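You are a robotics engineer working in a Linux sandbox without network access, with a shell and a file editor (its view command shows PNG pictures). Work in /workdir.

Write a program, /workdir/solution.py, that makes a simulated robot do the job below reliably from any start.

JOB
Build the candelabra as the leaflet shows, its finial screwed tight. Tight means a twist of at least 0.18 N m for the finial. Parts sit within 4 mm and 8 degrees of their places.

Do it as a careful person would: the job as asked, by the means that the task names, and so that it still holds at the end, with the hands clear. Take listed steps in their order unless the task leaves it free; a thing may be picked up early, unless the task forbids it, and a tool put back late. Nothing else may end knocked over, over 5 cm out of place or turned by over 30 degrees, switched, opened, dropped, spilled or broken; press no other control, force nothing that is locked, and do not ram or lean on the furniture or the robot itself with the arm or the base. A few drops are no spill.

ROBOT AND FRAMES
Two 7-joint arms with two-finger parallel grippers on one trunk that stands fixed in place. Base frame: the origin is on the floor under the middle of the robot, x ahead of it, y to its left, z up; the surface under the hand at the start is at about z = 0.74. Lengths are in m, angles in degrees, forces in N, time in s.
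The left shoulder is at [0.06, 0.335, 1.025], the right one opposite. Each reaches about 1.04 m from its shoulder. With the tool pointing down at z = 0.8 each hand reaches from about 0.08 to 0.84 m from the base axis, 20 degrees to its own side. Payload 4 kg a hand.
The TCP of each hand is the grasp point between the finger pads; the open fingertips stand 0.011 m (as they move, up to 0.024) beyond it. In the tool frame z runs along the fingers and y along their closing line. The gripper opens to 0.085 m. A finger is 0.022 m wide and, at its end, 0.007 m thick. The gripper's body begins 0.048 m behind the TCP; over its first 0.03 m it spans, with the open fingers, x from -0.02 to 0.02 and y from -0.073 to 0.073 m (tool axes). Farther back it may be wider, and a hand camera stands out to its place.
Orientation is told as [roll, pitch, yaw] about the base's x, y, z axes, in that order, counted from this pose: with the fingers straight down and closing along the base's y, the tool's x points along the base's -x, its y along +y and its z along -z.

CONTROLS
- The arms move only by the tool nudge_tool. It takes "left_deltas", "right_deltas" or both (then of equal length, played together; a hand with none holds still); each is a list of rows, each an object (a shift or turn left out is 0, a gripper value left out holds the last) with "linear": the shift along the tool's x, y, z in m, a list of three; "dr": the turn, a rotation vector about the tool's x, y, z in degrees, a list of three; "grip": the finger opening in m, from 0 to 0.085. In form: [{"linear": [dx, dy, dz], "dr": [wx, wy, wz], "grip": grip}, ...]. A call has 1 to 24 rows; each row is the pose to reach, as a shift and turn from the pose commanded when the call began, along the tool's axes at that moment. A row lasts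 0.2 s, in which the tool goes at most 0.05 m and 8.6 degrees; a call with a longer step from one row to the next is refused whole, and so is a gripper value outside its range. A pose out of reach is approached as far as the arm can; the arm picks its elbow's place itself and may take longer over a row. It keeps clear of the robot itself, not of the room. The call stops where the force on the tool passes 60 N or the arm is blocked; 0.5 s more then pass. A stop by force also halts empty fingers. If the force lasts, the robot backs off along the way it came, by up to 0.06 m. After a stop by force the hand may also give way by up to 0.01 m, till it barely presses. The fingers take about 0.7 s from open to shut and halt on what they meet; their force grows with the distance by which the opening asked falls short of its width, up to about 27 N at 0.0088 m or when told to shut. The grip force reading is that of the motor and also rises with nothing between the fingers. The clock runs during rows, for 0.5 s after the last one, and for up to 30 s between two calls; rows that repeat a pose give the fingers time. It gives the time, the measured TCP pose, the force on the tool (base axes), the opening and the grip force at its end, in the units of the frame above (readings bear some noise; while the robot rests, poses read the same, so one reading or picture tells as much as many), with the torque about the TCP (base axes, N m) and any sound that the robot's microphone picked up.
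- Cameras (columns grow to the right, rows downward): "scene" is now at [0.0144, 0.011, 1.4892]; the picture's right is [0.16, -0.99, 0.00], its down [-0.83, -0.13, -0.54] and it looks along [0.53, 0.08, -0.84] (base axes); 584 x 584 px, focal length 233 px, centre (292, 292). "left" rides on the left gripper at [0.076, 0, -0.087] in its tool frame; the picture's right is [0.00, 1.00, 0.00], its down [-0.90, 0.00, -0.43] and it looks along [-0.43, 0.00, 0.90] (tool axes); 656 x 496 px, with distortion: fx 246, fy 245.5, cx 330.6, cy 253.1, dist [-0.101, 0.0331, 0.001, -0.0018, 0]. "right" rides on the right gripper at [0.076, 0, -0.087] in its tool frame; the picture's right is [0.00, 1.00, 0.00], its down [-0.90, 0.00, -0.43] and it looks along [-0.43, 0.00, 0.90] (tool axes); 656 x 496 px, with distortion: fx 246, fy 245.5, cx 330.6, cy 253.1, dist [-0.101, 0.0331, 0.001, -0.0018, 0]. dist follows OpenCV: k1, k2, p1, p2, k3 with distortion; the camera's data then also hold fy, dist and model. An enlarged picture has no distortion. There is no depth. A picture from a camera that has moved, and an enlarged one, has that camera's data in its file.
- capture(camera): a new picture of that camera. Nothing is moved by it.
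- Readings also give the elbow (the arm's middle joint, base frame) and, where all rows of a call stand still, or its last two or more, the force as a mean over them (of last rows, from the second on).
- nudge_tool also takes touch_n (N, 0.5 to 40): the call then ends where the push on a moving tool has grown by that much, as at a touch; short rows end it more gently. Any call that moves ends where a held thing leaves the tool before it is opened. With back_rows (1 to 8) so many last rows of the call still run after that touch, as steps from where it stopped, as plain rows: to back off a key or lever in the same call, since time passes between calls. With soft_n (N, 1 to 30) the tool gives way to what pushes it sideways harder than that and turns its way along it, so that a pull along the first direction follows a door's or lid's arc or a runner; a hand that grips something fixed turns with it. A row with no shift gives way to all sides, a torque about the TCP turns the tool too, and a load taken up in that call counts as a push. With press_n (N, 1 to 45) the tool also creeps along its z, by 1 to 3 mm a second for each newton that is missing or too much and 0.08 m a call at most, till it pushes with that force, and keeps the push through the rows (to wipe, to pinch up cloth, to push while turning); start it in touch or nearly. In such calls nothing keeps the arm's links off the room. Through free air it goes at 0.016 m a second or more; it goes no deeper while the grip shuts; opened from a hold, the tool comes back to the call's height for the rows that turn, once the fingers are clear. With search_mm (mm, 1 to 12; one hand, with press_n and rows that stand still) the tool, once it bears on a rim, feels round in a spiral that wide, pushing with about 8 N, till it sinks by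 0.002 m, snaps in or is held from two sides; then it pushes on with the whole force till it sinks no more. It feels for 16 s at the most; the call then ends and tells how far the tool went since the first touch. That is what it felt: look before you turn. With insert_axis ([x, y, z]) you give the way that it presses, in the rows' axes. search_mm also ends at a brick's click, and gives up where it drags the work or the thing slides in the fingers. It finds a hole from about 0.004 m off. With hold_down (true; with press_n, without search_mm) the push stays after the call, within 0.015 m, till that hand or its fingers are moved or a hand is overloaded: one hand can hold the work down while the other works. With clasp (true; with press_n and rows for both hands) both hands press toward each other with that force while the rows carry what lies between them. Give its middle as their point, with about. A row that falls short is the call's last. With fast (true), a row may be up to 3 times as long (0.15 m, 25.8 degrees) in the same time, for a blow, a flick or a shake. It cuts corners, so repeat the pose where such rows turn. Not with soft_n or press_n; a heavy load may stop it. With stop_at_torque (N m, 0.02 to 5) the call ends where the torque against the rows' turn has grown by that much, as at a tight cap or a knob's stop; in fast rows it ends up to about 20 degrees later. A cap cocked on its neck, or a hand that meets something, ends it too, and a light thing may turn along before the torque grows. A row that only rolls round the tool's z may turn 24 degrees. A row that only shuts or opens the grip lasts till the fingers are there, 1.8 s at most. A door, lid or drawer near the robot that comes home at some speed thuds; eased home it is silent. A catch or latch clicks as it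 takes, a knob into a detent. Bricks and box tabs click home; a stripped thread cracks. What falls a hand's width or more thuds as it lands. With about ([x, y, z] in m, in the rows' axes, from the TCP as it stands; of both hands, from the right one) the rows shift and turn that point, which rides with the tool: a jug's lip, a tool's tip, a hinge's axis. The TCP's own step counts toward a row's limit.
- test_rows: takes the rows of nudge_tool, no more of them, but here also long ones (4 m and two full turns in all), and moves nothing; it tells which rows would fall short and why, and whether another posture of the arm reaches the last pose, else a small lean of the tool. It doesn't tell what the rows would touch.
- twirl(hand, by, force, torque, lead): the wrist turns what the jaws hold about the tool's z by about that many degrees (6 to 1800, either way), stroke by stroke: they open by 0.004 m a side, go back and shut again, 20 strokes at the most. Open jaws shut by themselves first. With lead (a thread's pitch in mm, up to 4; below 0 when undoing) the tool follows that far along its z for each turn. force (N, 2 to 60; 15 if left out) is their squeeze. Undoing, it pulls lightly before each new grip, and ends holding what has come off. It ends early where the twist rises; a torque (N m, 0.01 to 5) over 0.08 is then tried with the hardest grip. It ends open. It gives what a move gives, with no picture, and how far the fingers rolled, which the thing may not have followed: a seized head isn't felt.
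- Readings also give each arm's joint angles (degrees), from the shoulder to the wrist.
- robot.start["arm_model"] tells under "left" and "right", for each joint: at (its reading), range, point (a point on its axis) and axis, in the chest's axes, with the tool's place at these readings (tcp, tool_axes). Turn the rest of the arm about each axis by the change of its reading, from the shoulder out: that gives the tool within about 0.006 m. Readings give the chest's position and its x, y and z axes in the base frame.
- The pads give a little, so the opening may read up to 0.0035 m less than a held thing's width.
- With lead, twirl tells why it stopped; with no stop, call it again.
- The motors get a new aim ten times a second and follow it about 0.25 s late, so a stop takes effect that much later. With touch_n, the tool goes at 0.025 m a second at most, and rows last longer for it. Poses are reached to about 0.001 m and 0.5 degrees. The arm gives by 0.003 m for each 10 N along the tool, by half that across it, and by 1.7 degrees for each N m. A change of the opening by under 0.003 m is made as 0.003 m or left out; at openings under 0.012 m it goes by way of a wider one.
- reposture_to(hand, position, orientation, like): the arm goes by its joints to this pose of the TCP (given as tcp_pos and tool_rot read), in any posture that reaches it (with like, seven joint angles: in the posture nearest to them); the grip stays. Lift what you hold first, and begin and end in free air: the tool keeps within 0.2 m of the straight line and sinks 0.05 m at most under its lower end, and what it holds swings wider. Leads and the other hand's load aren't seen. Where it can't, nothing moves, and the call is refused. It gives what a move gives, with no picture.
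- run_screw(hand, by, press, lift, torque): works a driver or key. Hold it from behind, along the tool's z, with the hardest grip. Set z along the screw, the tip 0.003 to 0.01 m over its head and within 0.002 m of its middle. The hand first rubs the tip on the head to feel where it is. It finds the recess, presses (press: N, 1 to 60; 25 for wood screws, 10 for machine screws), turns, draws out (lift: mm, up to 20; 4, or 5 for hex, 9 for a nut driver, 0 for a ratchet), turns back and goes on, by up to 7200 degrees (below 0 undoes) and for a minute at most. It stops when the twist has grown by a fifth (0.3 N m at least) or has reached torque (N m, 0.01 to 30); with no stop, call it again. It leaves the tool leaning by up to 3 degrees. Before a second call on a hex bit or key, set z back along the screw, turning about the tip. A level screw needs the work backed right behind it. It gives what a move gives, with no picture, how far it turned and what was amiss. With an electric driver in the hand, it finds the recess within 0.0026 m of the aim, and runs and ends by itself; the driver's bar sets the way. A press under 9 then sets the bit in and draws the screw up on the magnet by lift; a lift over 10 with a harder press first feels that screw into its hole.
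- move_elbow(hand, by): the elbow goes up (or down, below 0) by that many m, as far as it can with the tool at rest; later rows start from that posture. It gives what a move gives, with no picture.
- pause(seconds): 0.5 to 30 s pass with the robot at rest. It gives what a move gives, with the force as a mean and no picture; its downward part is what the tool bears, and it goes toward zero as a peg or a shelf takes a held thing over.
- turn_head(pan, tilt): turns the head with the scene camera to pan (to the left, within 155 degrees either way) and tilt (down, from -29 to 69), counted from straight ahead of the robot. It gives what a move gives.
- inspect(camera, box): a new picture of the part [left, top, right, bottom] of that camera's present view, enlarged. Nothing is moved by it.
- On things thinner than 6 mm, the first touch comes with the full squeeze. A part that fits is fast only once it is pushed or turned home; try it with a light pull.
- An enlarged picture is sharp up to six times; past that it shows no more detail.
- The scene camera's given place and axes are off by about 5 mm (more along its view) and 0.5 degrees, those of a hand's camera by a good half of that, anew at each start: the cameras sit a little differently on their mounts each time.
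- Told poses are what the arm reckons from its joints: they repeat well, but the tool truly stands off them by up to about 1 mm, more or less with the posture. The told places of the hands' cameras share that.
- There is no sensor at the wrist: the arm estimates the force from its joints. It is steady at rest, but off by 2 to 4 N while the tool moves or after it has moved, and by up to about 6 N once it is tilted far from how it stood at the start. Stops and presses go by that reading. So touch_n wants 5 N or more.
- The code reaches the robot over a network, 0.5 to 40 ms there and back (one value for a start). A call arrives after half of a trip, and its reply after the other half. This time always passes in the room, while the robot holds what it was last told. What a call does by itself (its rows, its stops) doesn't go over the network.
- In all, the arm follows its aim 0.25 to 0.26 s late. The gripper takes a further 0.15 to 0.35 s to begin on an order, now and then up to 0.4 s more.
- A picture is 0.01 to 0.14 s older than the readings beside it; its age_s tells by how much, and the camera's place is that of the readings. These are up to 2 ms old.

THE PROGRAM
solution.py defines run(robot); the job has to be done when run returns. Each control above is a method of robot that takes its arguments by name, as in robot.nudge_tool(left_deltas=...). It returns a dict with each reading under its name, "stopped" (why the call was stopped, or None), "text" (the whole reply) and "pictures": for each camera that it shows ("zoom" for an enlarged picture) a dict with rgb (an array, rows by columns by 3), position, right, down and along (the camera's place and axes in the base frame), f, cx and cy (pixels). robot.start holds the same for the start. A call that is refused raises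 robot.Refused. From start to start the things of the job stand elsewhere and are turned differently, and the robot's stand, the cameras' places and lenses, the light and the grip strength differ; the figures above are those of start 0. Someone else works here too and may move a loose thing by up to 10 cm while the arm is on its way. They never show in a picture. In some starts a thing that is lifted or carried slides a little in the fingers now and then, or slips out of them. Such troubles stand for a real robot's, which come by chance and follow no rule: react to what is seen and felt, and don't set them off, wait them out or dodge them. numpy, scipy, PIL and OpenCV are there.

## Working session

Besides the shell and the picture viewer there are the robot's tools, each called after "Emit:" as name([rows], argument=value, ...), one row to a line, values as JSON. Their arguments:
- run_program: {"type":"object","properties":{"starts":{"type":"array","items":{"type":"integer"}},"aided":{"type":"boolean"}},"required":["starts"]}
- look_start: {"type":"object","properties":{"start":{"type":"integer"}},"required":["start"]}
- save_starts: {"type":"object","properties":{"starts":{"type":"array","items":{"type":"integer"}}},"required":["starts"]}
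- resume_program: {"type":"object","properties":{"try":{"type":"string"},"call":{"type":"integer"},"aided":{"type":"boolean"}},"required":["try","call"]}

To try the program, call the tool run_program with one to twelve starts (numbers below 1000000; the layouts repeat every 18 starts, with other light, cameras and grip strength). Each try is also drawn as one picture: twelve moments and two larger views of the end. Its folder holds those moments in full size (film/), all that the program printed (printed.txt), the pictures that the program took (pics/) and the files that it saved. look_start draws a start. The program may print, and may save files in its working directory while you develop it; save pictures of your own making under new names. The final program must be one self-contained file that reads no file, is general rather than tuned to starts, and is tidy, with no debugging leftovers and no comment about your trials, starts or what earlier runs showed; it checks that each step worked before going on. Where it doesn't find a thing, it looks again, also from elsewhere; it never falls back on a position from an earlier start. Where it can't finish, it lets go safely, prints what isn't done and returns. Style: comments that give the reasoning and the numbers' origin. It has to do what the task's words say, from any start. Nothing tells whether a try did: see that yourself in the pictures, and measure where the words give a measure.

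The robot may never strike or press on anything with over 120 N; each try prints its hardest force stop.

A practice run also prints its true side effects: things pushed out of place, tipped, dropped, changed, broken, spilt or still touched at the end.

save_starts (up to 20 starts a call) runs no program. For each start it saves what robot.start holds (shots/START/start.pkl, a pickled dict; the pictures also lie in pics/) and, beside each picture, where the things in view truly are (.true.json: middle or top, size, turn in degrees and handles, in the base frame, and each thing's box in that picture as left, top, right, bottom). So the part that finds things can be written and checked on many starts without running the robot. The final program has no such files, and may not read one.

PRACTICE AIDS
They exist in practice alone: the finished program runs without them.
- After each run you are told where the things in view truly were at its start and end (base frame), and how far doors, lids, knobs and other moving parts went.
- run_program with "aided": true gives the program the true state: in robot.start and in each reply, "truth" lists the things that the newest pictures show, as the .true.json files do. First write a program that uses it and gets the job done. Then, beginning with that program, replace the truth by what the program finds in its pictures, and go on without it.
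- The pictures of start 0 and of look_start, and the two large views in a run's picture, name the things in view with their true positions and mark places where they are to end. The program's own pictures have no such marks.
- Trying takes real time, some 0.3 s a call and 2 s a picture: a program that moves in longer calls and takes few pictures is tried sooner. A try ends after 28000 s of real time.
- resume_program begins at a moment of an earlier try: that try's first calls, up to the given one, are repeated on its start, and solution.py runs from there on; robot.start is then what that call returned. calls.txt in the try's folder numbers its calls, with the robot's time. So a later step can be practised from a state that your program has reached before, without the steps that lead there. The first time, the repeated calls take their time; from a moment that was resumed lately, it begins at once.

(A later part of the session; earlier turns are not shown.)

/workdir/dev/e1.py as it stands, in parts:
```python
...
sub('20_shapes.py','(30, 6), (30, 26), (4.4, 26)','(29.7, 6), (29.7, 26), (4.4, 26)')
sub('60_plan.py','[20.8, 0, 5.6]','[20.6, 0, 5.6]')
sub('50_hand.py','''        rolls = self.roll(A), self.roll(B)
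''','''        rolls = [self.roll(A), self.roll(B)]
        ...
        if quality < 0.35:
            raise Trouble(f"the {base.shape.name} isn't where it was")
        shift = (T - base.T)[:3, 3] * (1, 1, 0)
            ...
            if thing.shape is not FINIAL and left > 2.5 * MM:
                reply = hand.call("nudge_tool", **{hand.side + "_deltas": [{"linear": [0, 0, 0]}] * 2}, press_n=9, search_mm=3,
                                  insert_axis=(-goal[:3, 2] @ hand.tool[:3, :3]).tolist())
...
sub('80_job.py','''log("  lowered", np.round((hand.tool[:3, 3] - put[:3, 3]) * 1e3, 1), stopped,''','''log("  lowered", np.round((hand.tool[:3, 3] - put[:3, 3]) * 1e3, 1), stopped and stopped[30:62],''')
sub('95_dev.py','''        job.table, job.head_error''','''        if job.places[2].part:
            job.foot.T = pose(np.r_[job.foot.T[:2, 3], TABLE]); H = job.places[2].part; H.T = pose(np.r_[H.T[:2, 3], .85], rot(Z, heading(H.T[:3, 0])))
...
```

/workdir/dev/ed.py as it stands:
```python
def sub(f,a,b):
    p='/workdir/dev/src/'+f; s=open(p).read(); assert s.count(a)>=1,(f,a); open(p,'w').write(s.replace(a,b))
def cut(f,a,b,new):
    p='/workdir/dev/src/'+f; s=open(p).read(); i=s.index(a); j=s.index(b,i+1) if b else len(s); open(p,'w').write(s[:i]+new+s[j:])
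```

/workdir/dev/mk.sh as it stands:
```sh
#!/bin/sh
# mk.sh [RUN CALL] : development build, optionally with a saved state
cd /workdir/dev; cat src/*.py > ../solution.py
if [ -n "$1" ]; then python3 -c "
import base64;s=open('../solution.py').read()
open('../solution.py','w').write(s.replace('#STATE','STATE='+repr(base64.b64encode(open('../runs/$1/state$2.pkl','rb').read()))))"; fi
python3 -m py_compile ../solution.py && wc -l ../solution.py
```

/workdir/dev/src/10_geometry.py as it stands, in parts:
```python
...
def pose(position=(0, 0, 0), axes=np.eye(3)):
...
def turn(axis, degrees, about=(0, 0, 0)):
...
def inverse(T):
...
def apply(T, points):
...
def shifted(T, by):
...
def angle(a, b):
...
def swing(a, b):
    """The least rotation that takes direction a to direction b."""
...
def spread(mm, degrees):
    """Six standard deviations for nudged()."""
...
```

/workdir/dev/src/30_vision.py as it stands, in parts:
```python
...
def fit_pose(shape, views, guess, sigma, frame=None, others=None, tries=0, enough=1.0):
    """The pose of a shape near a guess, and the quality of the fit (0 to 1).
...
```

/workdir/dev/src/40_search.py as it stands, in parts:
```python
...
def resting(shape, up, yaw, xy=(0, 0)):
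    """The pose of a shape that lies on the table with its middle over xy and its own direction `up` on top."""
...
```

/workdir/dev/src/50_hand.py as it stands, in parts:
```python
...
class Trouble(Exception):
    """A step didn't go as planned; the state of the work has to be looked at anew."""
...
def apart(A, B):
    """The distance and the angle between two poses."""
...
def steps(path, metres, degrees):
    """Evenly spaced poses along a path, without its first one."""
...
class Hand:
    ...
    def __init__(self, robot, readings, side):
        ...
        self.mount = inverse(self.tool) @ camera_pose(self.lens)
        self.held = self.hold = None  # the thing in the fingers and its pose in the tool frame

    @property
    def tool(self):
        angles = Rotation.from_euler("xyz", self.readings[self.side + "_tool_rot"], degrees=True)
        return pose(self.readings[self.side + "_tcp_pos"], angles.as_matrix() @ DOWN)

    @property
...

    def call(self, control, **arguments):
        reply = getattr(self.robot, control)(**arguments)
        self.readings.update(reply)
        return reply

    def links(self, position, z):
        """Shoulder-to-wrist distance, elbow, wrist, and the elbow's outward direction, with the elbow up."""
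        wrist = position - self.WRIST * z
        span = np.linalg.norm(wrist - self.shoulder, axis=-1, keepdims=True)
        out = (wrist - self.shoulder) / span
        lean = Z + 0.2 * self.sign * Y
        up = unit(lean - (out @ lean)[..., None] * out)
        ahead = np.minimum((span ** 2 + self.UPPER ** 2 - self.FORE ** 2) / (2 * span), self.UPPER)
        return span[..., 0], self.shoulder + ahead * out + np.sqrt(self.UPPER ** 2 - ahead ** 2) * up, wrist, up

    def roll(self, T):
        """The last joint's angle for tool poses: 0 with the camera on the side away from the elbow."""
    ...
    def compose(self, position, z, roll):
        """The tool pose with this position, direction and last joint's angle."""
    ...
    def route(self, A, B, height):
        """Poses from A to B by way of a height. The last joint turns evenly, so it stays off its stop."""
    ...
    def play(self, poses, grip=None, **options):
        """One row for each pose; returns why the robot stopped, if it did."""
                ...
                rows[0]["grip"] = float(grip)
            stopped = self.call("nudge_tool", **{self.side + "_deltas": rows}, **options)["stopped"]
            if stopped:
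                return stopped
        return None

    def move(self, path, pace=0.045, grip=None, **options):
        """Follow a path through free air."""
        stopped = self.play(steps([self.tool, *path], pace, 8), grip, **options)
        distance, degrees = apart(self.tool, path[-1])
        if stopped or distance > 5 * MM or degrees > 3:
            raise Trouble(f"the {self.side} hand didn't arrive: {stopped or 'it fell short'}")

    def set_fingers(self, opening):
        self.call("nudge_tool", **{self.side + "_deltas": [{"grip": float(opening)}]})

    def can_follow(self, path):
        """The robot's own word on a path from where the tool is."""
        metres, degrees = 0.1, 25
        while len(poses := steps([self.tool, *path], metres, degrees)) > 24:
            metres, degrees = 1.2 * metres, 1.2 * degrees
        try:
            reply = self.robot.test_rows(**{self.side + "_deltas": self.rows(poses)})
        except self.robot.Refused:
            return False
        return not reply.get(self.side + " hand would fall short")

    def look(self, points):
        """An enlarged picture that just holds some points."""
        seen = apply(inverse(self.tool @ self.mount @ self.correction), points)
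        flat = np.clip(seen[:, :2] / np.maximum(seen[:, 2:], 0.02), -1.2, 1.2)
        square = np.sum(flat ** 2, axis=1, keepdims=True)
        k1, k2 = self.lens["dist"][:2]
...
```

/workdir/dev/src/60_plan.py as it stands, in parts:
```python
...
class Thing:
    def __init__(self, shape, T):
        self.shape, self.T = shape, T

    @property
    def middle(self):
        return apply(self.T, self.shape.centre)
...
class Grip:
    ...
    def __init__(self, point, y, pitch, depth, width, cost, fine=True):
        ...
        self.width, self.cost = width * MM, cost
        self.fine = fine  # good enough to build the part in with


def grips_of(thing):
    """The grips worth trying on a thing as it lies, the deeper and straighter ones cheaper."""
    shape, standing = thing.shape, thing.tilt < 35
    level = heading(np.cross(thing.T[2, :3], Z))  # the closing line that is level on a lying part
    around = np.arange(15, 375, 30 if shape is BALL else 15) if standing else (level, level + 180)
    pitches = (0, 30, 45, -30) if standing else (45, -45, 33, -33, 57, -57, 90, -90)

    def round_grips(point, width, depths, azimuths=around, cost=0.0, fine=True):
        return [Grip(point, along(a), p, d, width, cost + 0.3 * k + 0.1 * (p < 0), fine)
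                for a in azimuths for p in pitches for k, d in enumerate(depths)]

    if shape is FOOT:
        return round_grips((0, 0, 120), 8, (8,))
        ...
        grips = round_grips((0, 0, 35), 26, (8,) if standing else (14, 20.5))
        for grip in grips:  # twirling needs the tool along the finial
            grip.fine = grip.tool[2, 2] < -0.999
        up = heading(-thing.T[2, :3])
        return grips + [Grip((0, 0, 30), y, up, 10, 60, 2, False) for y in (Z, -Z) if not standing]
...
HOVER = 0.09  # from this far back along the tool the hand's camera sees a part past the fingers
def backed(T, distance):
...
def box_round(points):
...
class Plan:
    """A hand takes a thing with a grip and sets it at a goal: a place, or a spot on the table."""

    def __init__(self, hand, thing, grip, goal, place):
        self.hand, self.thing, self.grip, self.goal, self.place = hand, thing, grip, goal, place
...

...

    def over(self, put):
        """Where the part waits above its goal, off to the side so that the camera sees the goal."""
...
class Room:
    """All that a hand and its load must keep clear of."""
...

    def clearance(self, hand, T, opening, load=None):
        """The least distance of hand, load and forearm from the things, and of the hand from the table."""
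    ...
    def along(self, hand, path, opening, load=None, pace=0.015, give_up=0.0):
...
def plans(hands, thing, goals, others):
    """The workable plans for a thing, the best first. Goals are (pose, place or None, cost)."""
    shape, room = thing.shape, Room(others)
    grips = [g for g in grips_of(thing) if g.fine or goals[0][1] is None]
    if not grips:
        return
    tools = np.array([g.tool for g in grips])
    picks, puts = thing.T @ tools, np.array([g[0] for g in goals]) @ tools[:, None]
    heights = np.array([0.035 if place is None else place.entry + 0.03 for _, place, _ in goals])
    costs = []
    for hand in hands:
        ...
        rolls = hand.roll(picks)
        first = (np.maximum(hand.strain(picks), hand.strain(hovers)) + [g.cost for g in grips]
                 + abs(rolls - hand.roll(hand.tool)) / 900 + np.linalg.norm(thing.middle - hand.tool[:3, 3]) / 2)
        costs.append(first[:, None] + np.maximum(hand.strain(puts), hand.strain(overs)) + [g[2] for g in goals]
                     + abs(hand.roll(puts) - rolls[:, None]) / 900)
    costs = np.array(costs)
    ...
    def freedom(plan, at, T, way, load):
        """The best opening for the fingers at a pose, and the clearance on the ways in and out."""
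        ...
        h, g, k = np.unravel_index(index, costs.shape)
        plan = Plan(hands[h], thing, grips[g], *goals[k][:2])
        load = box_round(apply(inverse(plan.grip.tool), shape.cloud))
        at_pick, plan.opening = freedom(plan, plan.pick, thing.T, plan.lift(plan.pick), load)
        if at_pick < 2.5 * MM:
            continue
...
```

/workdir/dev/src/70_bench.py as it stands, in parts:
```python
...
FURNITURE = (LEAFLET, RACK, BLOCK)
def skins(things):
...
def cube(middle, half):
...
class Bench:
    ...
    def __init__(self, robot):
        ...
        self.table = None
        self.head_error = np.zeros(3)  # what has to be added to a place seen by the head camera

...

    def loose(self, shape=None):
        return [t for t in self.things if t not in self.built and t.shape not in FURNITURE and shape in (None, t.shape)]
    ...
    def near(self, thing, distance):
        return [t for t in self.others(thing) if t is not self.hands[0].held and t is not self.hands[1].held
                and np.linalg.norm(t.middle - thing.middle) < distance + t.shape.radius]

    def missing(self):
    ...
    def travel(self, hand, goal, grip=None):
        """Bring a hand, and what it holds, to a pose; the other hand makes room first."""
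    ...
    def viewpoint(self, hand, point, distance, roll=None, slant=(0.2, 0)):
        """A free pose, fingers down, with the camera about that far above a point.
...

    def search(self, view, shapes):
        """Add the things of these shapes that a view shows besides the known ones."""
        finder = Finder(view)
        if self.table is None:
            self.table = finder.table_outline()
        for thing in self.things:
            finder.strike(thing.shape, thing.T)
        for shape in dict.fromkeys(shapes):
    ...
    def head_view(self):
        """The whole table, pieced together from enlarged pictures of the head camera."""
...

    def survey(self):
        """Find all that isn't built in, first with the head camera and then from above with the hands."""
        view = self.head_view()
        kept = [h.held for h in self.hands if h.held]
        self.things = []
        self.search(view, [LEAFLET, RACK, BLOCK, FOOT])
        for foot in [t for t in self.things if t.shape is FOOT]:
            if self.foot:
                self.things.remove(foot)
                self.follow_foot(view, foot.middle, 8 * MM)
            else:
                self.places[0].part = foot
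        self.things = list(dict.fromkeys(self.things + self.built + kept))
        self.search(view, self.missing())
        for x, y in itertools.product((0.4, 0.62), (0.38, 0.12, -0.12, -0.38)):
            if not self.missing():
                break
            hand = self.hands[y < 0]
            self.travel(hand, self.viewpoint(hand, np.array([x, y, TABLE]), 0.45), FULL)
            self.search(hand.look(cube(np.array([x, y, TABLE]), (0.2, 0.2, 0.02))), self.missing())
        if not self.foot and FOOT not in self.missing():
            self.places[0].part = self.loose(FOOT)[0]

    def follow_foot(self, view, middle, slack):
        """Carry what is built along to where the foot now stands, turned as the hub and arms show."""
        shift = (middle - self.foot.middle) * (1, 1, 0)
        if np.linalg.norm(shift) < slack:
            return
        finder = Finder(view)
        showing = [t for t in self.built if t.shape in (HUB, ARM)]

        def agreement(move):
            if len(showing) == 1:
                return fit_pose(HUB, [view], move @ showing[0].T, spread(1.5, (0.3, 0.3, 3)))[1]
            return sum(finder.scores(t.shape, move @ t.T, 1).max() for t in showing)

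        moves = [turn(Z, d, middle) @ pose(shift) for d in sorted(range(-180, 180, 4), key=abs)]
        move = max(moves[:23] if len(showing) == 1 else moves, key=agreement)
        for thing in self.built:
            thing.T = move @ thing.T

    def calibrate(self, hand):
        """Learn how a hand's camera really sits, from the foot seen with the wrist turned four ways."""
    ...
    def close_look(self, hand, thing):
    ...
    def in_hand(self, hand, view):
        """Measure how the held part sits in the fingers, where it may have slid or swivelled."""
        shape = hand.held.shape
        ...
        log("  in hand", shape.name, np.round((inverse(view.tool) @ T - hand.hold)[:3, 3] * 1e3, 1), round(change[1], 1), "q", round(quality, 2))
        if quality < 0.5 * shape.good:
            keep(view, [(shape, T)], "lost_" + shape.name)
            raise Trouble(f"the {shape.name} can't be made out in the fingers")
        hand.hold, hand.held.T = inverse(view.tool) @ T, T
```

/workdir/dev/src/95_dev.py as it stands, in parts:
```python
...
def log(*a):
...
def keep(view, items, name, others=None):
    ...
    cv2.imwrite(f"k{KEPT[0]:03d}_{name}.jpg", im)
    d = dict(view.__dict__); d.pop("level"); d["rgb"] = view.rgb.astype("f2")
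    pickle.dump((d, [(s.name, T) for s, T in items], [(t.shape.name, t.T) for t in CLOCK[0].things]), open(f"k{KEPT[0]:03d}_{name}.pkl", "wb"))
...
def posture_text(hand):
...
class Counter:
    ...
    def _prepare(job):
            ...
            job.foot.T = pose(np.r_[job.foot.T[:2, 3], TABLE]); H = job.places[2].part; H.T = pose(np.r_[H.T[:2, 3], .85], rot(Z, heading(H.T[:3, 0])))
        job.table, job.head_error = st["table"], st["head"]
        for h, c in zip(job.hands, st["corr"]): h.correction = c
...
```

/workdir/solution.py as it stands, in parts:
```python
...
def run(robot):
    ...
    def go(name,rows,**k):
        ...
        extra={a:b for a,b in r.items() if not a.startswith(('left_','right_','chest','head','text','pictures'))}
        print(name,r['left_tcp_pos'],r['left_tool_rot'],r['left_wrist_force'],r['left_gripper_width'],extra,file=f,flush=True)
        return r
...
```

```bash
cd /workdir/dev; cat > e2.py <<'E'
from ed import *
# ---- hand
sub('50_hand.py','''        self.held = self.hold = None  # the thing in the fingers and its pose in the tool frame
''','''        self.held = self.hold = None  # the thing in the fingers and its pose in the tool frame
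        self.grip = None              # the grip that it was taken with
''')
sub('50_hand.py','''    def call(self, control, **arguments):
        reply = getattr(self.robot, control)(**arguments)
        self.readings.update(reply)
        return reply
''','''    def call(self, control, **arguments):
        try:
            reply = getattr(self.robot, control)(**arguments)
        except self.robot.Refused as refusal:
            raise Trouble(f"{control} was refused: {refusal}") from refusal
        self.readings.update(reply)
        if self.held:
            self.held.T = self.tool @ self.hold
        return reply

    def nudge(self, rows, **options):
        """Returns why the robot stopped, if it did."""
        return self.call("nudge_tool", **{self.side + "_deltas": rows}, **options)["stopped"]
''')
sub('50_hand.py','''            stopped = self.call("nudge_tool", **{self.side + "_deltas": rows}, **options)["stopped"]
            if stopped:
                return stopped
''','''            if stopped := self.nudge(rows, **options):
                return stopped
''')
cut('50_hand.py','    def move(self','    def can_follow','''    def move(self, path, pace=0.045, grip=None, **options):
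        """Follow a path through free air."""
        stopped = self.play(steps([self.tool, *path], pace, 8), grip, **options)
        distance, degrees = apart(self.tool, path[-1])
        # Rows count from the pose last commanded, which after a push may lie some mm off the measured one.
        if not stopped and distance < 0.015 and degrees < 8 and (distance > 3 * MM or degrees > 2):
            log("  correcting", np.round((self.tool - path[-1])[:3, 3] * 1e3, 1), round(degrees, 1))
            stopped = self.play([path[-1]], **options)
            distance, degrees = apart(self.tool, path[-1])
        if stopped or distance > 5 * MM or degrees > 3:
            log("  miss", np.round((self.tool - path[-1])[:3, 3] * 1e3, 1), round(degrees, 1), posture_text(self))
            raise Trouble(f"the {self.side} hand didn't arrive: {stopped or 'it fell short'}")

    def press(self, direction, **options):
        """Push on for 3 s with 9 N: about half of what tips the candelabra when it bears on a cup."""
        axis = direction @ self.tool[:3, :3]
        return self.nudge([{"linear": [0, 0, 0]}] * 15, press_n=9, insert_axis=axis.tolist(), **options)

    def set_fingers(self, opening):
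        self.nudge([{"grip": float(opening)}])

    def grips(self, width):
        """Whether the shut fingers stand at a part's width. The pads give, so they read up to 3.5 mm too little."""
        return -4.5 * MM < self.opening - width < 3 * MM

''')
# ---- plan
sub('60_plan.py','''        self.shape, self.T = shape, T

''','''        self.shape, self.T = shape, T
        self.setbacks = 0  # how often it has failed to go in since it was taken

''')
sub('60_plan.py','''        self.fine = fine  # good enough to build the part in with
''','''        self.fine = fine  # good enough to build the part in with


def on_axis(tool):
    """Whether a tool (in a round part's frame) can twirl it: within 3 degrees and 2 mm of its axis."""
    return angle(tool[:3, 2], -Z) < 3 and np.hypot(*tool[:2, 3]) < 2 * MM


def present_grip(hand):
    """The grip that a hand has on what it holds, after any sliding."""
    grip = copy.copy(hand.grip)
    grip.tool = inverse(hand.hold)
    grip.fine = on_axis(grip.tool) if hand.held.shape is FINIAL else grip.fine
    return grip
''')
sub('60_plan.py','''        for grip in grips:  # twirling needs the tool along the finial
            grip.fine = grip.tool[2, 2] < -0.999
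''','''        for grip in grips:
            grip.fine = on_axis(grip.tool)
''')
cut('60_plan.py','    def __init__(self, hand, thing, grip, goal, place)','    def over','''    def __init__(self, hand, thing, grip, rise, goal, place):
        self.hand, self.thing, self.grip, self.rise, self.goal, self.place = hand, thing, grip, rise, goal, place
        self.pick, self.put = thing.T @ grip.tool, goal @ grip.tool
        self.opening = self.release = None  # how wide the fingers stand before the pick and after the placing

    def lift(self, pick):
        """The way out from the pick: clear of any hole the part stands in, then back along the tool."""
        up = shifted(pick, self.rise)
        return [up, backed(up, 0 if self.thing.shape is FOOT else 0.04)]

''')
sub('60_plan.py','''    def clearance(self''','''    def rise(self, thing):
        """The shift that takes a thing 7 mm clear of whatever it stands in, on or against."""
        up, tree = thing.T[:3, 2] if thing.tilt < 12 else Z, cKDTree(self.points)
        heights = np.arange(0.008, 0.1, 0.004)
        return up * next((h for h in heights if tree.query(thing.cloud + up * h)[0].min() > 7 * MM), heights[-1])

    def clearance(self''')
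sub('60_plan.py','''    shape, room = thing.shape, Room(others)
    grips = [g for g in grips_of(thing) if g.fine or goals[0][1] is None]
    if not grips:
        return
''','''    shape, room = thing.shape, Room(others)
    holders = [hand for hand in hands if hand.held is thing]
    grips = [present_grip(hand) for hand in holders] or grips_of(thing)
    grips = [g for g in grips if goals and (g.fine or goals[0][1] is None)]
    if not grips:
        return
    hands, rise = holders or hands, room.rise(thing)
''')
sub('60_plan.py','''        first = (np.maximum(hand.strain(picks), hand.strain(hovers)) + [g.cost for g in grips]
                 + abs(rolls - hand.roll(hand.tool)) / 900 + np.linalg.norm(thing.middle - hand.tool[:3, 3]) / 2)
''','''        first = (np.maximum(hand.strain(picks), hand.strain(hovers)) + [g.cost for g in grips]
                 + abs(rolls - hand.roll(hand.tool)) / 900 + np.linalg.norm(thing.middle - hand.tool[:3, 3]) / 2)
        first = np.zeros(1) if holders else first
''')
sub('60_plan.py','''        plan = Plan(hands[h], thing, grips[g], *goals[k][:2])
''','''        plan = Plan(hands[h], thing, grips[g], rise, *goals[k][:2])
''')
sub('60_plan.py','''        at_pick, plan.opening = freedom(plan, plan.pick, thing.T, plan.lift(plan.pick), load)
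''','''        at_pick, plan.opening = (1, None) if holders else freedom(plan, plan.pick, thing.T, plan.lift(plan.pick), load)
''')
# ---- bench
sub('70_bench.py','''        self.head_error =''','''        self.gone = []                 # things that a close look didn't find where they seemed to be
        self.head_error =''')
sub('70_bench.py','''    def loose(self''','''    @property
    def holder(self):
        return next((hand for hand in self.hands if hand.held), None)

    def loose(self''')
sub('70_bench.py','''if t is not self.hands[0].held and t is not self.hands[1].held
                and np''','''if all(t is not hand.held for hand in self.hands)
                and np''')
sub('70_bench.py','''    def search(self, view, shapes):
        """Add the things of these shapes that a view shows besides the known ones."""
''','''    def search(self, view, shapes, ignored=()):
        """Add the things of these shapes that a view shows besides the known and the ignored ones."""
''')
sub('70_bench.py','''        for thing in self.things:
            finder.strike''','''        for thing in [*self.things, *ignored]:
            finder.strike''')
cut('70_bench.py','    def survey','    def follow_foot','''    def survey(self):
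        """Find anew, with the head camera, all that isn't built in or held. Returns what is no longer seen."""
        view = self.head_view()
        keep(view, [], "head")
        before, self.things = self.things, []
        self.search(view, FURNITURE)
        self.things += [t for t in before if t.shape in self.missing() and t.shape in FURNITURE]
        if not self.foot or not self.stands_still(view):
            self.search(view, [FOOT])
        for foot in self.loose(FOOT):
            if self.foot:
                self.things.remove(foot)
                self.follow_foot(view, foot.middle)
        self.things += self.built + [hand.held for hand in self.hands if hand.held]
        self.search(view, self.missing(), self.gone)
        unseen = []
        for old in (t for t in before if t not in self.things):
            same = [t for t in self.things if t.shape is old.shape and np.linalg.norm(t.middle - old.middle) < 8 * MM]
            if not same:
                unseen.append(old)
            elif apart(same[0].T, old.T)[1] < 15:
                same[0].T = old.T  # it may have been measured from near by
        return unseen

    def sweep(self, first=()):
        """Look for what is missing from above with the hands' cameras: at some points, then all over the table."""
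        for x, y in [*(p[:2] for p in first), *itertools.product((0.38, 0.62), (0.39, 0.13, -0.13, -0.39))]:
            if not self.missing():
                break
            hand, point = self.hands[int(y < 0)], np.array([x, y, TABLE])
            hand = self.hands[self.hands[0].held is not None] if self.holder else hand
            self.travel(hand, self.viewpoint(hand, point, 0.42), FULL)
            view = hand.look(cube(point, (0.19, 0.19, 0.02)))
            keep(view, [], "sweep")
            self.search(view, self.missing())

    def stands_still(self, view):
        others = skins([t for t in self.built if t is not self.foot])
        T, quality = fit_pose(FOOT, [view], self.foot.T, spread((3, 3, 0.3), 0.1), others=others)
        log("  foot still?", np.round((T - self.foot.T)[:3, 3] * 1e3, 1), round(quality, 2))
        return quality > 0.4 and apart(T, self.foot.T)[0] < 5 * MM

''')
sub('70_bench.py','''    def follow_foot(self, view, middle, slack):''','''    def follow_foot(self, view, middle):''')
sub('70_bench.py','''        if np.linalg.norm(shift) < slack:
            return
''','')
sub('70_bench.py','''        if quality < 0.5 * shape.good:
            keep(view, [(shape, T)], "lost_" + shape.name)
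            raise Trouble(f"the {shape.name} can't be made out in the fingers")
        hand.hold, hand.held.T = inverse(view.tool) @ T, T
''','''        if quality < 0.5 * shape.good:
            keep(view, [(shape, T)], "lost_" + shape.name)
            return False
        hand.hold, hand.held.T = inverse(view.tool) @ T, T
        return True
''')
sub('70_bench.py','''"""Measure how the held part sits in the fingers, where it may have slid or swivelled."""''','''"""Measure how the held part sits in the fingers, where it may have slid; tells whether that worked."""''')
E
python3 e2.py; cat > src/80_job.py <<'E'


# ---------------------------------------------------------------- the job

class Job(Bench):

    def __init__(self, robot):
        super().__init__(robot)
        self.tight = False  # whether the finial has been screwed down
        self.tried = None   # the place at which a part was last lowered or let go

    # -------- choosing what to do

    def reach(self, point):
        """The level distance of a point from the nearer shoulder."""
        return min(np.hypot(*(point[:2] - hand.shoulder[:2])) for hand in self.hands)

    def hub_turn(self):
        """The hub's heading at which the arms will be in easy reach and over nothing else."""
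        around = cKDTree(Room([t for t in self.things if t.shape not in (FOOT, BALL, HUB, FINIAL, RACK)]).points[:, :2])

        def cost(yaw):
            cups = self.foot.T[:3, 3] + 0.112 * np.array([along(yaw + 90 * k) for k in range(4)])
            return max(0, max(map(self.reach, cups)) - 0.6) + 0.5 * max(0, 0.08 - around.query(cups[:, :2])[0].min())

        return min(range(0, 90, 5), key=cost)

    def seats(self, thing):
        """The goals at which a part can be built in: each free place, at each turn that suits it."""
        goals = []
        for place in (p for p in self.places if p.shape is thing.shape and not p.part):
            T = pose(place.T[:3, 3], rot(Z, self.hub_turn())) if thing.shape is HUB else place.T
            spins = {ARM: (0,), HUB: range(0, 360, 90)}.get(thing.shape, ROUND)
            # Far candles first: later the arm would have to reach over the near ones.
            nearness = 3 * (1 - self.reach(T[:3, 3])) * (thing.shape is CANDLE)
            goals += [(T @ turn(Z, spin), place, nearness) for spin in spins]
        return goals

    def free_room(self, thing):
        """A function that tells how far a point (x, y) is from other things and from the table's edge."""
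        tree = cKDTree(Room(self.others(thing)).points[:, :2])
        return lambda xy: min(tree.query(xy)[0], cv2.pointPolygonTest(self.table, tuple(xy), True))

    def spots(self, thing, standing):
        """Goals on free stretches of the table that are in easy reach: upright, or lying as it does now."""
        shape, room, rated = thing.shape, self.free_room(thing), []
        size = 0.02 if shape is CANDLE and standing else shape.radius
        for xy in itertools.product(np.arange(0.25, 0.72, 0.04), np.arange(-0.45, 0.46, 0.04)):
            free, reach = room(xy) - size, [np.hypot(*(xy - hand.shoulder[:2])) for hand in self.hands]
            if free > 0.02 and np.hypot(*(xy - self.foot.middle[:2])) > 0.16 + size:
                # Best is where either hand could take it again.
                rated.append((8 * max(0.06 - free, 0) + 3 * max(max(reach) - 0.66, 0) * (shape is not ARM)
                              + 3 * max(abs(min(reach) - 0.5) - 0.1, 0) + np.hypot(*(xy - thing.middle[:2])), xy))
        chosen = []
        for cost, xy in sorted(rated):
            if len(chosen) < 12 and all(np.hypot(*np.subtract(xy, other)) > 0.07 for _, other in chosen):
                chosen.append((cost, xy))
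        up = shape.upright if standing else thing.T[2, :3]
        return [(resting(shape, up, yaw, xy), None, cost) for cost, xy in chosen for yaw in ROUND]

    def twirl_strain(self, hand, axis):
        """How awkward it is for a hand to stand over the rod, from the finial's seat to well above it."""
        return hand.strain(np.array([hand.compose(np.r_[axis[:2], TABLE + h], -Z, 0) for h in (0.175, 0.215)])).max()

    def stands(self, foot):
        """Goals for the foot from which the finial can be twirled, the nearest the cheapest."""
        room, goals = self.free_room(foot), []
        for distance, direction in itertools.product(np.arange(0.015, 0.2, 0.01), ROUND):
            T = shifted(foot.T, distance * along(direction))
            strain = min(self.twirl_strain(hand, T[:3, 3]) for hand in self.hands)
            if strain < 0.7 and room(T[:2, 3]) > 0.08:
                goals.append((T, None, strain + 10 * distance + 3 * (distance > 0.046)))
        return sorted(goals, key=lambda goal: goal[2])[:40]

    def first_plan(self, thing, goals):
        """The best plan that the robot itself thinks it can follow."""
        room = Room(self.others(thing))
        for plan in itertools.islice(plans(self.hands, thing, goals, self.others(thing)), 12):
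            hand, lift = plan.hand, plan.lift(plan.pick)
            if hand.held is thing:
                there, start = [], hand.tool
            elif there := Room(self.things).route(hand, hand.tool, backed(plan.pick, HOVER), plan.opening):
                there, start = [*there[1:], plan.pick, lift[0]], lift[1]
            else:
                continue
            load = box_round(apply(inverse(plan.grip.tool), thing.shape.cloud))
            carry = room.route(hand, start, plan.over(plan.put), plan.grip.width, load)
            if carry and hand.can_follow([*there, *carry, plan.put]):
                return plan
            log("  rejected", hand.side, bool(carry))
        return None

    def plan_in(self, thing):
        return self.first_plan(thing, self.stands(thing) if thing.shape is FOOT else self.seats(thing))

    def plan_aside(self, thing):
        """Stand a part up on a free spot, or else lay it where it can be stood up."""
        return self.first_plan(thing, self.spots(thing, True)) or self.first_plan(thing, self.spots(thing, False))

    def plan_any(self, thing):
        return self.plan_in(thing) or self.plan_aside(thing)

    def overhung(self):
        """A loose part that couldn't be taken any more once the arms are in."""
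        arms = [Thing(ARM, p.T) for p in self.places if p.shape is ARM and not p.part]
        for thing in self.loose():
            if thing.shape is not ARM and np.hypot(*(thing.middle - self.foot.middle)[:2]) < 0.22:
                if not next(plans(self.hands, thing, self.spots(thing, True), self.others(thing) + arms), None):
                    return thing
        return None

    def choices(self, shape):
        """The things that might be taken next toward a part of this shape, and how each is to be planned for."""
        if shape is FOOT:
            parts = [self.foot]
        else:
            # The parts nearest to the foot go first, before the candelabra spreads over them.
            parts = sorted(self.loose(shape), key=lambda t: np.linalg.norm(t.middle - self.foot.middle))
        if shape is ARM and len(parts) == 4 and (thing := self.overhung()):
            yield thing, self.plan_aside
        for thing in parts:
            yield thing, self.plan_in if shape is FOOT else self.plan_any
        for part in parts:  # they are hemmed in
            neighbours = [t for t in self.near(part, 0.07 + shape.radius) if t in self.loose()]
            for thing in sorted(neighbours, key=lambda t: np.linalg.norm(t.middle - part.middle)):
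                yield thing, self.plan_aside

    # -------- taking and setting down

    def take(self, plan, planner):
        """Look at a thing from just above, take it and lift it. Returns the plan that was followed."""
        thing, looked = plan.thing, False
        for _ in range(5):
            hand, hover = plan.hand, backed(plan.pick, HOVER)
            log("plan", thing.shape.name, hand.side, "tilt", round(angle(plan.pick[:3, 2], -Z)), round(angle(plan.put[:3, 2], -Z)), "roll", round(hand.roll(plan.pick)), round(hand.roll(plan.put)), "open", round(plan.opening, 3), round(plan.release, 3), "cost", round(plan.cost, 2), "to", np.round(plan.goal[:3, 3], 3), bool(plan.place), "rise", round(plan.rise[2], 3))
            distance, degrees = apart(hand.tool, hover)
            if looked and distance < 0.035 and degrees < 32:
                break
            self.travel(hand, hover, plan.opening)
            if not self.close_look(hand, thing):
                self.gone.append(Thing(thing.shape, thing.T))
                raise Trouble(f"the {thing.shape.name} isn't where it was")
            plan, looked = planner(thing), True
            if plan is None:
                raise Trouble(f"the {thing.shape.name} can't be taken as it lies")
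        else:
            raise Trouble(f"no grip on the {thing.shape.name} bears a closer look")
        hand.move([hover, backed(plan.pick, 0.05)], 0.025, plan.opening)
        hand.move([plan.pick], 0.005, touch_n=8)
        hand.set_fingers(0)
        log("  gripped", hand.opening, posture_text(hand))
        if not hand.grips(plan.grip.width):
            hand.set_fingers(plan.opening)
            raise Trouble(f"the fingers didn't close on the {thing.shape.name}")
        hand.held, hand.grip, hand.hold = thing, plan.grip, inverse(hand.tool) @ thing.T
        hand.hold[1, 3] = inverse(plan.grip.tool)[1, 3]  # the fingers have centred it
        thing.setbacks = 0
        up, back = plan.lift(hand.tool)
        hand.move([up], 0.008)
        hand.move([back], 0.02)
        return plan

    def lower(self, hand, goal, entry):
        """Bring the held part down onto a goal until it touches, slowly at the mouth and at the seat."""
        put, up = goal @ inverse(hand.hold), goal[:3, 2] if entry else Z
        hand.move([shifted(put, up * (entry + 0.02)), shifted(put, up * (entry + 4 * MM))], 0.015)
        log("  above", np.round((hand.tool[:3, 3] - put[:3, 3]) * 1e3, 1))
        # The arm stops 0.25 s late and is 3.3 N/mm stiff: at 1 mm a row it adds 4 N to the 6 N of the touch.
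        mouth = np.arange(entry + 2.5 * MM, max(entry - 5 * MM, 3 * MM), -1.5 * MM)
        shaft = np.arange(entry - 8 * MM, 4 * MM, -4 * MM)
        heights = np.r_[mouth, shaft, np.arange(3 * MM, -2.1 * MM, -1 * MM)]
        stopped = hand.play([shifted(put, up * h) for h in heights], touch_n=6)
        log("  lowered", np.round((hand.tool[:3, 3] - put[:3, 3]) * 1e3, 1), stopped and stopped[30:62], hand.readings[hand.side + "_wrist_force"], posture_text(hand))
        self.check_hold(hand)

    @staticmethod
    def check_hold(hand):
        if not hand.grips(hand.grip.width):
            raise Trouble(f"the {hand.held.shape.name} has slipped in the fingers")

    @staticmethod
    def let_go(hand, opening):
        """Open the fingers and draw them back; the part stays where it was held."""
        hand.held = None
        hand.set_fingers(opening)
        hand.move([backed(hand.tool, 0.03), backed(hand.tool, HOVER)], 0.02)

    @staticmethod
    def nearest_turn(thing, goal):
        """A round part fits at any turn about its axis: keep the one it has."""
        if thing.shape is ARM:
            return goal
        return pose(goal[:3, 3], swing(thing.T[:3, 2], goal[:3, 2]) @ thing.T[:3, :3])

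    def deliver(self, plan):
        """Carry the held part to its goal, and aim by one picture that shows them both."""
        hand, thing, place = plan.hand, plan.thing, plan.place
        self.travel(hand, plan.over(plan.put))
        target = place.base.part.cloud if place else apply(plan.goal, thing.shape.cloud)
        view = hand.look(np.r_[thing.cloud, target])
        seen = self.in_hand(hand, view)
        distance, degrees = apart(inverse(hand.hold), plan.grip.tool)
        if distance > 5 * MM or degrees > 6 or (place and not present_grip(hand).fine):
            log("  SLID", round(distance * 1e3, 1), round(degrees, 1))
            return  # it has slid too far for this plan's clearances
        if place is None:
            keep(view, [(thing.shape, thing.T)], "down_" + thing.shape.name)
            self.set_down(plan, seen)
        elif seen:
            self.measure(view, place.base.part)
            self.insert(plan)
        else:
            thing.setbacks += 2

    def set_down(self, plan, seen):
        """If the part wasn't seen in the fingers, it may hang lower, and the table is felt for from higher up."""
        hand, thing = plan.hand, plan.thing
        goal = self.nearest_turn(thing, plan.goal)
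        self.lower(hand, goal, 0 if seen else 0.02)
        if seen and (thing.T - goal)[2, 3] > 4 * MM:
            raise Trouble(f"something is in the way where the {thing.shape.name} was to be set down")
        self.let_go(hand, plan.release)
        if thing is self.foot:
            thing.T = pose(np.r_[thing.T[:2, 3], TABLE])
            self.measure(hand.look(thing.cloud), thing)

    # -------- building in

    def measure(self, view, base, turns=(0,)):
        """Fit a built part, and carry the rest of the candelabra along with it."""
        others = skins([t for t in self.built if t is not base] + [hand.held for hand in self.hands if hand.held])
        # Foot and hub stand level at known heights; an arm hangs in its socket with some play.
        sigma = spread((3, 3, 0.3), 1) if base.shape is ARM else spread((3, 3, 0.01), (0.01, 0.01, 3))
        T, quality = max((fit_pose(base.shape, [view], base.T @ turn(Z, degrees), sigma, others=others, tries=10, enough=0.55)
                          for degrees in turns), key=lambda f: f[1])
        log("  base", base.shape.name, np.round((T - base.T)[:3, 3] * 1e3, 1), round(apart(T, base.T)[1], 1), "at", np.round(T[:3, 3], 4), "q", round(quality, 2))
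        keep(view, [(base.shape, T)] + [(h.held.shape, h.held.T) for h in self.hands if h.held], "over_" + base.shape.name, others)
        if quality < 0.3:
            raise Trouble(f"the {base.shape.name} isn't where it was")
        if base.shape is ARM:
            move, riders = T @ inverse(base.T), [p.part for p in self.places if p.part and p.base and p.base.part is base]
        else:
            move, riders = pose((T - base.T)[:3, 3] * (1, 1, 0)), self.built
        for thing in riders:
            thing.T = move @ thing.T
        base.T = T

    def insert(self, plan):
        """Lower the held part into its place. If it catches, push; if it is on the rim, feel round for the hole."""
        hand, thing, place = plan.hand, plan.thing, plan.place
        goal, self.tried = self.nearest_turn(thing, place.T), place
        # The finial comes to rest on the start of the thread, 7.5 mm above its seat.
        home = 3 * MM + (7.5 * MM if thing.shape is FINIAL else 0)
        self.lower(hand, goal, place.entry)
        for feel in (False, True, False):
            height = (thing.T - goal)[2, 3]
            if height > home and (not feel or height > place.entry - 4 * MM):
                stopped = hand.press(-goal[:3, 2], **({"search_mm": 3} if feel else {}))
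                log("  FELT" if feel else "  PRESSED", np.round((thing.T - goal)[:3, 3] * 1e3, 1), stopped and stopped[30:90])
                self.check_hold(hand)
        if (height := (thing.T - goal)[2, 3]) > home:
            thing.setbacks += 1
            hand.move([shifted(hand.tool, goal[:3, 2] * (place.entry + 0.015 - height))], 0.008)
            return
        place.part = thing
        if thing.shape is not FINIAL:
            self.let_go(hand, plan.release)
            if not self.examine(hand.look(cube(thing.middle, 0.7 * thing.shape.radius)), place):
                raise Trouble(f"the {thing.shape.name} doesn't sit in its place")
        else:
            self.screw(hand)

    def examine(self, view, place):
        """Fit the part that should be at a place, and tell whether it sits there."""
        thing, shape = place.part, place.shape
        goal = self.nearest_turn(thing, place.T)
        others = skins([t for t in self.built if t is not thing])
        sigma = spread(1.5, (2, 2, 15 if shape in (BALL, FINIAL) else 2))
        T, quality = fit_pose(shape, [view], goal, sigma, others=others, tries=8, enough=shape.good)
        distance = np.linalg.norm(apply(T, shape.centre) - apply(goal, shape.centre))
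        log("  seated", shape.name, np.round((T - goal)[:3, 3] * 1e3, 1), round(angle(T[:3, 2], goal[:3, 2]), 1), "q", round(quality, 2))
        keep(view, [(shape, T)], "seated_" + shape.name, others)
        thing.T = T if shape is ARM else goal
        if not (quality > 0.5 * shape.good and distance < 3.5 * MM and angle(T[:3, 2], goal[:3, 2]) < 7):
            log("NOT SEATED")
        return True

    def screw(self, hand):
        """Twirl the finial down its six turns until the twist is well over the 0.18 N m asked for."""
        place = self.places[3]
        hand.held = None
        for _ in range(6):
            reply = hand.call("twirl", hand=hand.side, by=1800, force=20, torque=0.3, lead=1.25)
            log("TWIRL", reply.get("fingers rolled"), reply["stopped"], np.round(hand.tool[:3, 3], 4))
            if reply["stopped"]:
                break
        self.let_go(hand, 0.044)
        view = hand.look(cube(place.part.middle, 0.045))
        self.measure(view, self.places[2].part, sorted(range(-40, 41, 10), key=abs))
        self.tight = self.examine(view, place)

    # -------- the course of the work

    def prepare(self):
        self.survey()
        self.sweep()
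        if FOOT in self.missing():
            raise Trouble("the foot isn't to be found")
        self.places[0].part = self.foot or self.loose(FOOT)[0]
        feet = [self.calibrate(hand) for hand in self.hands[::-1]]
        self.head_error = (np.mean(feet, axis=0) - self.foot.T[:3, 3]) * (1, 1, 0)
        for thing in self.things:
            thing.T = shifted(thing.T, self.head_error)
        self.foot.T = pose(np.mean(feet, axis=0))
        self.table = self.table + self.head_error[:2].astype(np.float32)

    def wanted(self):
        """The shape that has to be handled next, if any."""
        if len(self.built) == 1 and min(self.twirl_strain(hand, self.foot.middle) for hand in self.hands) > 0.9:
            return FOOT
        return next((p.shape for p in self.places if not p.part), None)

    def advance(self):
        """Take one part one stage further."""
        shape = self.wanted()
        if hand := self.holder:
            thing = hand.held
            plan = (thing.shape is shape and thing.setbacks < 2 and self.plan_in(thing)) or self.plan_aside(thing)
            if not plan:
                raise Trouble(f"the {thing.shape.name} can't be put anywhere")
            return self.deliver(plan)
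        for thing, planner in self.choices(shape):
            if plan := planner(thing):
                return self.deliver(self.take(plan, planner))
        raise Trouble(f"no {shape.name} can be taken" if self.loose(shape) else f"no {shape.name} is to be found")

    def recover(self):
        """Bring the hands clear, and find out anew where everything is."""
        for hand in self.hands:
            if hand.held and hand.opening < 0.5 * hand.grip.width:
                hand.held = None
                hand.set_fingers(0.03)
            room = Room(self.others(hand.held))
            if hand.held:
                hand.move([shifted(hand.tool, room.rise(hand.held))], 0.008)
            if room.clearance(hand, hand.tool, hand.opening) < 0.02:
                hand.move([backed(hand.tool, 0.05)], 0.01)
        self.sweep([thing.middle for thing in self.survey()])

    def build(self):
        self.prepare()
        best = idle = 0
        troubled = False
        while self.wanted() and idle < 8:
            if not troubled and not self.holder: checkpoint(self)
            try:
                if troubled:
                    self.recover()
                troubled = False
                self.advance()
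            except Trouble as trouble:
                log("TROUBLE", trouble)
                troubled = True
            best, idle = (len(self.built), 0) if len(self.built) > best else (best, idle + 1)
        for hand in self.hands:
            self.travel(hand, hand.park)
        print("built", len(self.built))


def run(robot):
    Job(robot).build()
E
cat > e3.py <<'E'
from ed import *
sub('95_dev.py','''    d = dict(view.__dict__); d.pop("level"); d["rgb"] = view.rgb.astype("f2")''','''    d = dict(view.__dict__); d.pop("level"); d["rgb"] = view.rgb.astype("f2")''')
sub('95_dev.py','''        job.table, job.head_error''','''        job.tight = bool(job.places[3].part)
        job.table, job.head_error''')
E
python3 e3.py; ./mk.sh 009_start0 103; du -sh ../runs; df -h /workdir | tail -1
```

```text
1786 ../solution.py
728M	../runs
/dev/vda        252G  2.2G   79G   3% /
```

Emit:
resume_program(try="009_start0", call=103)

```text
start 0: the program ran to its end; ended at 432 s after 90 calls; force stops 0; side effects: none; picture: runs/012_start0/film.png
truly, at the start (base frame, m): candelabra foot middle [0.481, 0.051, 0.814], turned -47.0 degrees; crystal ball middle [0.274, 0.256, 0.765], turned 175.0 degrees; arm hub middle [0.487, 0.223, 0.753], turned 113.0 degrees; candle arm middle [0.396, -0.322, 0.768], turned 93.0 degrees; drip dish middle [0.281, 0.381, 0.749], turned -126.0 degrees; taper candle middle [0.324, 0.462, 0.81], turned -89.0 degrees; candle arm middle [0.309, 0.011, 0.768], turned 88.0 degrees; drip dish middle [0.351, 0.277, 0.749], turned -100.0 degrees; taper candle middle [0.382, 0.463, 0.81], turned -89.0 degrees; candle arm middle [0.562, -0.238, 0.768], turned 2.0 degrees; drip dish middle [0.459, 0.578, 0.749],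 turned 148.0 degrees; taper candle middle [0.44, 0.464, 0.81], turned -89.0 degrees; candle arm middle [0.66, 0.158, 0.768], turned 118.0 degrees; drip dish middle [0.41, 0.374, 0.749], turned -12.0 degrees; taper candle middle [0.498, 0.465, 0.81], turned -89.0 degrees; finial middle [0.6, 0.308, 0.753], turned -134.0 degrees
truly, at the end (base frame, m): candelabra foot middle [0.481, 0.051, 0.814], turned -47.0 degrees; crystal ball middle [0.481, 0.051, 0.825], turned -168.0 degrees; arm hub middle [0.482, 0.051, 0.863], turned 110.0 degrees; candle arm middle [0.396, -0.322, 0.768], turned 93.0 degrees; drip dish middle [0.281, 0.381, 0.749], turned -126.0 degrees; taper candle middle [0.324, 0.462, 0.81], turned -89.0 degrees; candle arm middle [0.457, 0.118, 0.885], turned 110.0 degrees; drip dish middle [0.351, 0.277, 0.749], turned -100.0 degrees; taper candle middle [0.382, 0.463, 0.81], turned -89.0 degrees; candle arm middle [0.531, -0.37, 0.768], turned -15.0 degrees; drip dish middle [0.459, 0.578, 0.749], turned 148.0 degrees; taper candle middle [0.44, 0.464, 0.81], turned -89.0 degrees; candle arm middle [0.415, 0.027, 0.885], turned -160.0 degrees; drip dish middle [0.41, 0.374, 0.749], turned -12.0 degrees; taper candle middle [0.498, 0.465, 0.81], turned -89.0 degrees; finial middle [0.481, 0.051, 0.906], turned 50.0 degrees
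tion.py", line 1719, in build
    self.travel(hand, hand.park)
    ~~~~~~~~~~~^^^^^^^^^^^^^^^^^
  File "solution.py", line 1173, in travel
    hand.move(path[1:], grip=grip)
    ~~~~~~~~~^^^^^^^^^^^^^^^^^^^^^
  File "solution.py", line 804, in move
    raise Trouble(f"the {self.side} hand didn't arrive: {stopped or 'it fell short'}")
<run_path>.Trouble: the right hand didn't arrive: it fell short
```

```bash
cd /workdir; cat > dev/lg.sh <<'E'
#!/bin/sh
# lg.sh RUN : condensed log
grep -v -E "kept|CHECKPOINT|  above" /workdir/runs/$1/log.txt | sed -E 's/ q \[[^]]*\]//; s/ elbow off.*//; s/ +/ /g; s/the force on the tool changed by/touch/; s/\[ /[/g; s/^\[([0-9]+) [0-9]+\]/\1/' | cut -c1-${2:-150}
E
chmod +x dev/lg.sh; dev/lg.sh 012_start0 | head -130
```

```text
339 plan arm left tilt 1 0 roll -27 -29 open 0.028 0.028 cost 0.3 to [0.474 0.07 0.856] True rise 0.008
342 locate arm [0.3 0.2 -0.6] at [0.3096 0.0114 0.7665] tilt 1.5 q 0.64 merit 0.55
342 plan arm left tilt 2 0 roll -28 -29 open 0.028 0.028 cost 0.18 to [0.474 0.07 0.856] True rise 0.008
347 gripped 0.0096 roll -28
352 in hand arm [-0.8 0.9 -1.4] 1.5 q 0.64
352 base hub [0.8 -0.2 -0. ] 0.0 at [0.4824 0.0505 0.85 ] q 0.61
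355 lowered [-0.5 0.7 16.9] touch [-0.6, 1.5, 3.3] roll -28
358 PRESSED [-0.4 1. 0.5] None
362 seated arm [0.4 -0.5 -0.8] 0.4 q 0.69
362 plan arm left tilt 2 0 roll -36 67 open 0.028 0.028 cost 0.28 to [0.463 0.043 0.856] True rise 0.008
365 locate arm [0.1 -0.7 -2.3] at [0.6601 0.1587 0.7661] tilt 2.1 q 0.67 merit 0.55
365 plan arm left tilt 2 0 roll -38 67 open 0.028 0.028 cost 0.18 to [0.463 0.043 0.856] True rise 0.008
370 gripped 0.0096 roll -38
377 in hand arm [0. 0.7 -1.2] 1.0 q 0.73
377 base hub [0.5 1. 0. ] 0.5 at [0.4829 0.0515 0.85 ] q 0.55
382 lowered [-0.6 -1. -0.6] the force on the tool changed b [-1.1, -1.0, 2.8] roll 66
385 seated arm [0.9 -0.6 -0.5] 0.6 q 0.69
385 rejected left True
385 rejected left True
385 rejected left True
385 rejected left True
385 rejected right True
385 rejected right True
385 rejected left True
385 rejected left True
385 rejected left True
385 plan arm right tilt 3 2 roll -21 -26 open 0.028 0.028 cost 1.29 to [0.479 -0.356 0.741] False rise 0.008
396 locate arm [-2.3 0.7 2. ] at [0.5617 -0.2378 0.7686] tilt 2.3 q 0.72 merit 0.58
396 rejected left True
396 rejected left True
396 rejected left True
396 rejected left True
396 plan arm right tilt 2 2 roll -22 -26 open 0.028 0.028 cost 1.0 to [0.479 -0.356 0.741] False rise 0.008
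404 gripped 0.0096 roll -22
407 in hand arm [0. 0.7 0.2] 0.6 q 0.71
410 lowered [0.6 0.2 -0.9] None [-2.0, 1.9, 2.5] roll -25
412 plan arm right tilt 2 0 roll -115 65 open 0.028 0.028 cost 0.75 to [0.49 0.032 0.856] True rise 0.008
415 locate arm [-0.5 0.7 -2.4] at [0.3954 -0.3211 0.7665] tilt 1.5 q 0.6 merit 0.5
415 rejected right True
415 rejected right True
415 rejected left True
415 rejected right True
415 rejected right True
415 rejected right True
415 rejected left True
415 rejected right True
415 rejected right True
415 rejected right True
415 rejected right True
415 rejected right True
415 plan arm right tilt 19 18 roll -59 -45 open 0.028 0.028 cost 0.93 to [0.396 -0.376 0.741] False rise 0.008
425 miss [-2.3 17.3 3.9] 177.7 roll 94
425 TROUBLE the right hand didn't arrive: the arm fell short of its way
427 miss [65.1 293.7 -318.7] 133.1 roll 95
427 TROUBLE the right hand didn't arrive: it fell short
428 miss [62.9 290.5 -316.5] 132.1 roll 94
428 TROUBLE the right hand didn't arrive: it fell short
429 miss [61.2 287.4 -313.9] 131.3 roll 94
429 TROUBLE the right hand didn't arrive: it fell short
430 miss [59.6 285. -312.4] 130.8 roll 94
430 TROUBLE the right hand didn't arrive: it fell short
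430 miss [57.6 281.4 -310.5] 129.8 roll 94
430 TROUBLE the right hand didn't arrive: it fell short
431 miss [56.7 279.6 -308.4] 129.3 roll 94
431 TROUBLE the right hand didn't arrive: it fell short
432 miss [55.7 278.1 -307.7] 128.8 roll 93
432 Traceback (most recent call last):
 File "solution.py", line 1784, in run
 try: _run(robot)
 ~~~~^^^^^^^
 File "solution.py", line 1724, in run
 Job(robot).build()
 ~~~~~~~~~~~~~~~~^^
 File "solution.py", line 1719, in build
 self.travel(hand, hand.park)
 ~~~~~~~~~~~^^^^^^^^^^^^^^^^^
 File "solution.py", line 1173, in travel
 hand.move(path[1:], grip=grip)
 ~~~~~~~~~^^^^^^^^^^^^^^^^^^^^^
 File "solution.py", line 804, in move
 raise Trouble(f"the {self.side} hand didn't arrive: {stopped or 'it fell short'}")
<run_path>.Trouble: the right hand didn't arrive: it fell short
```

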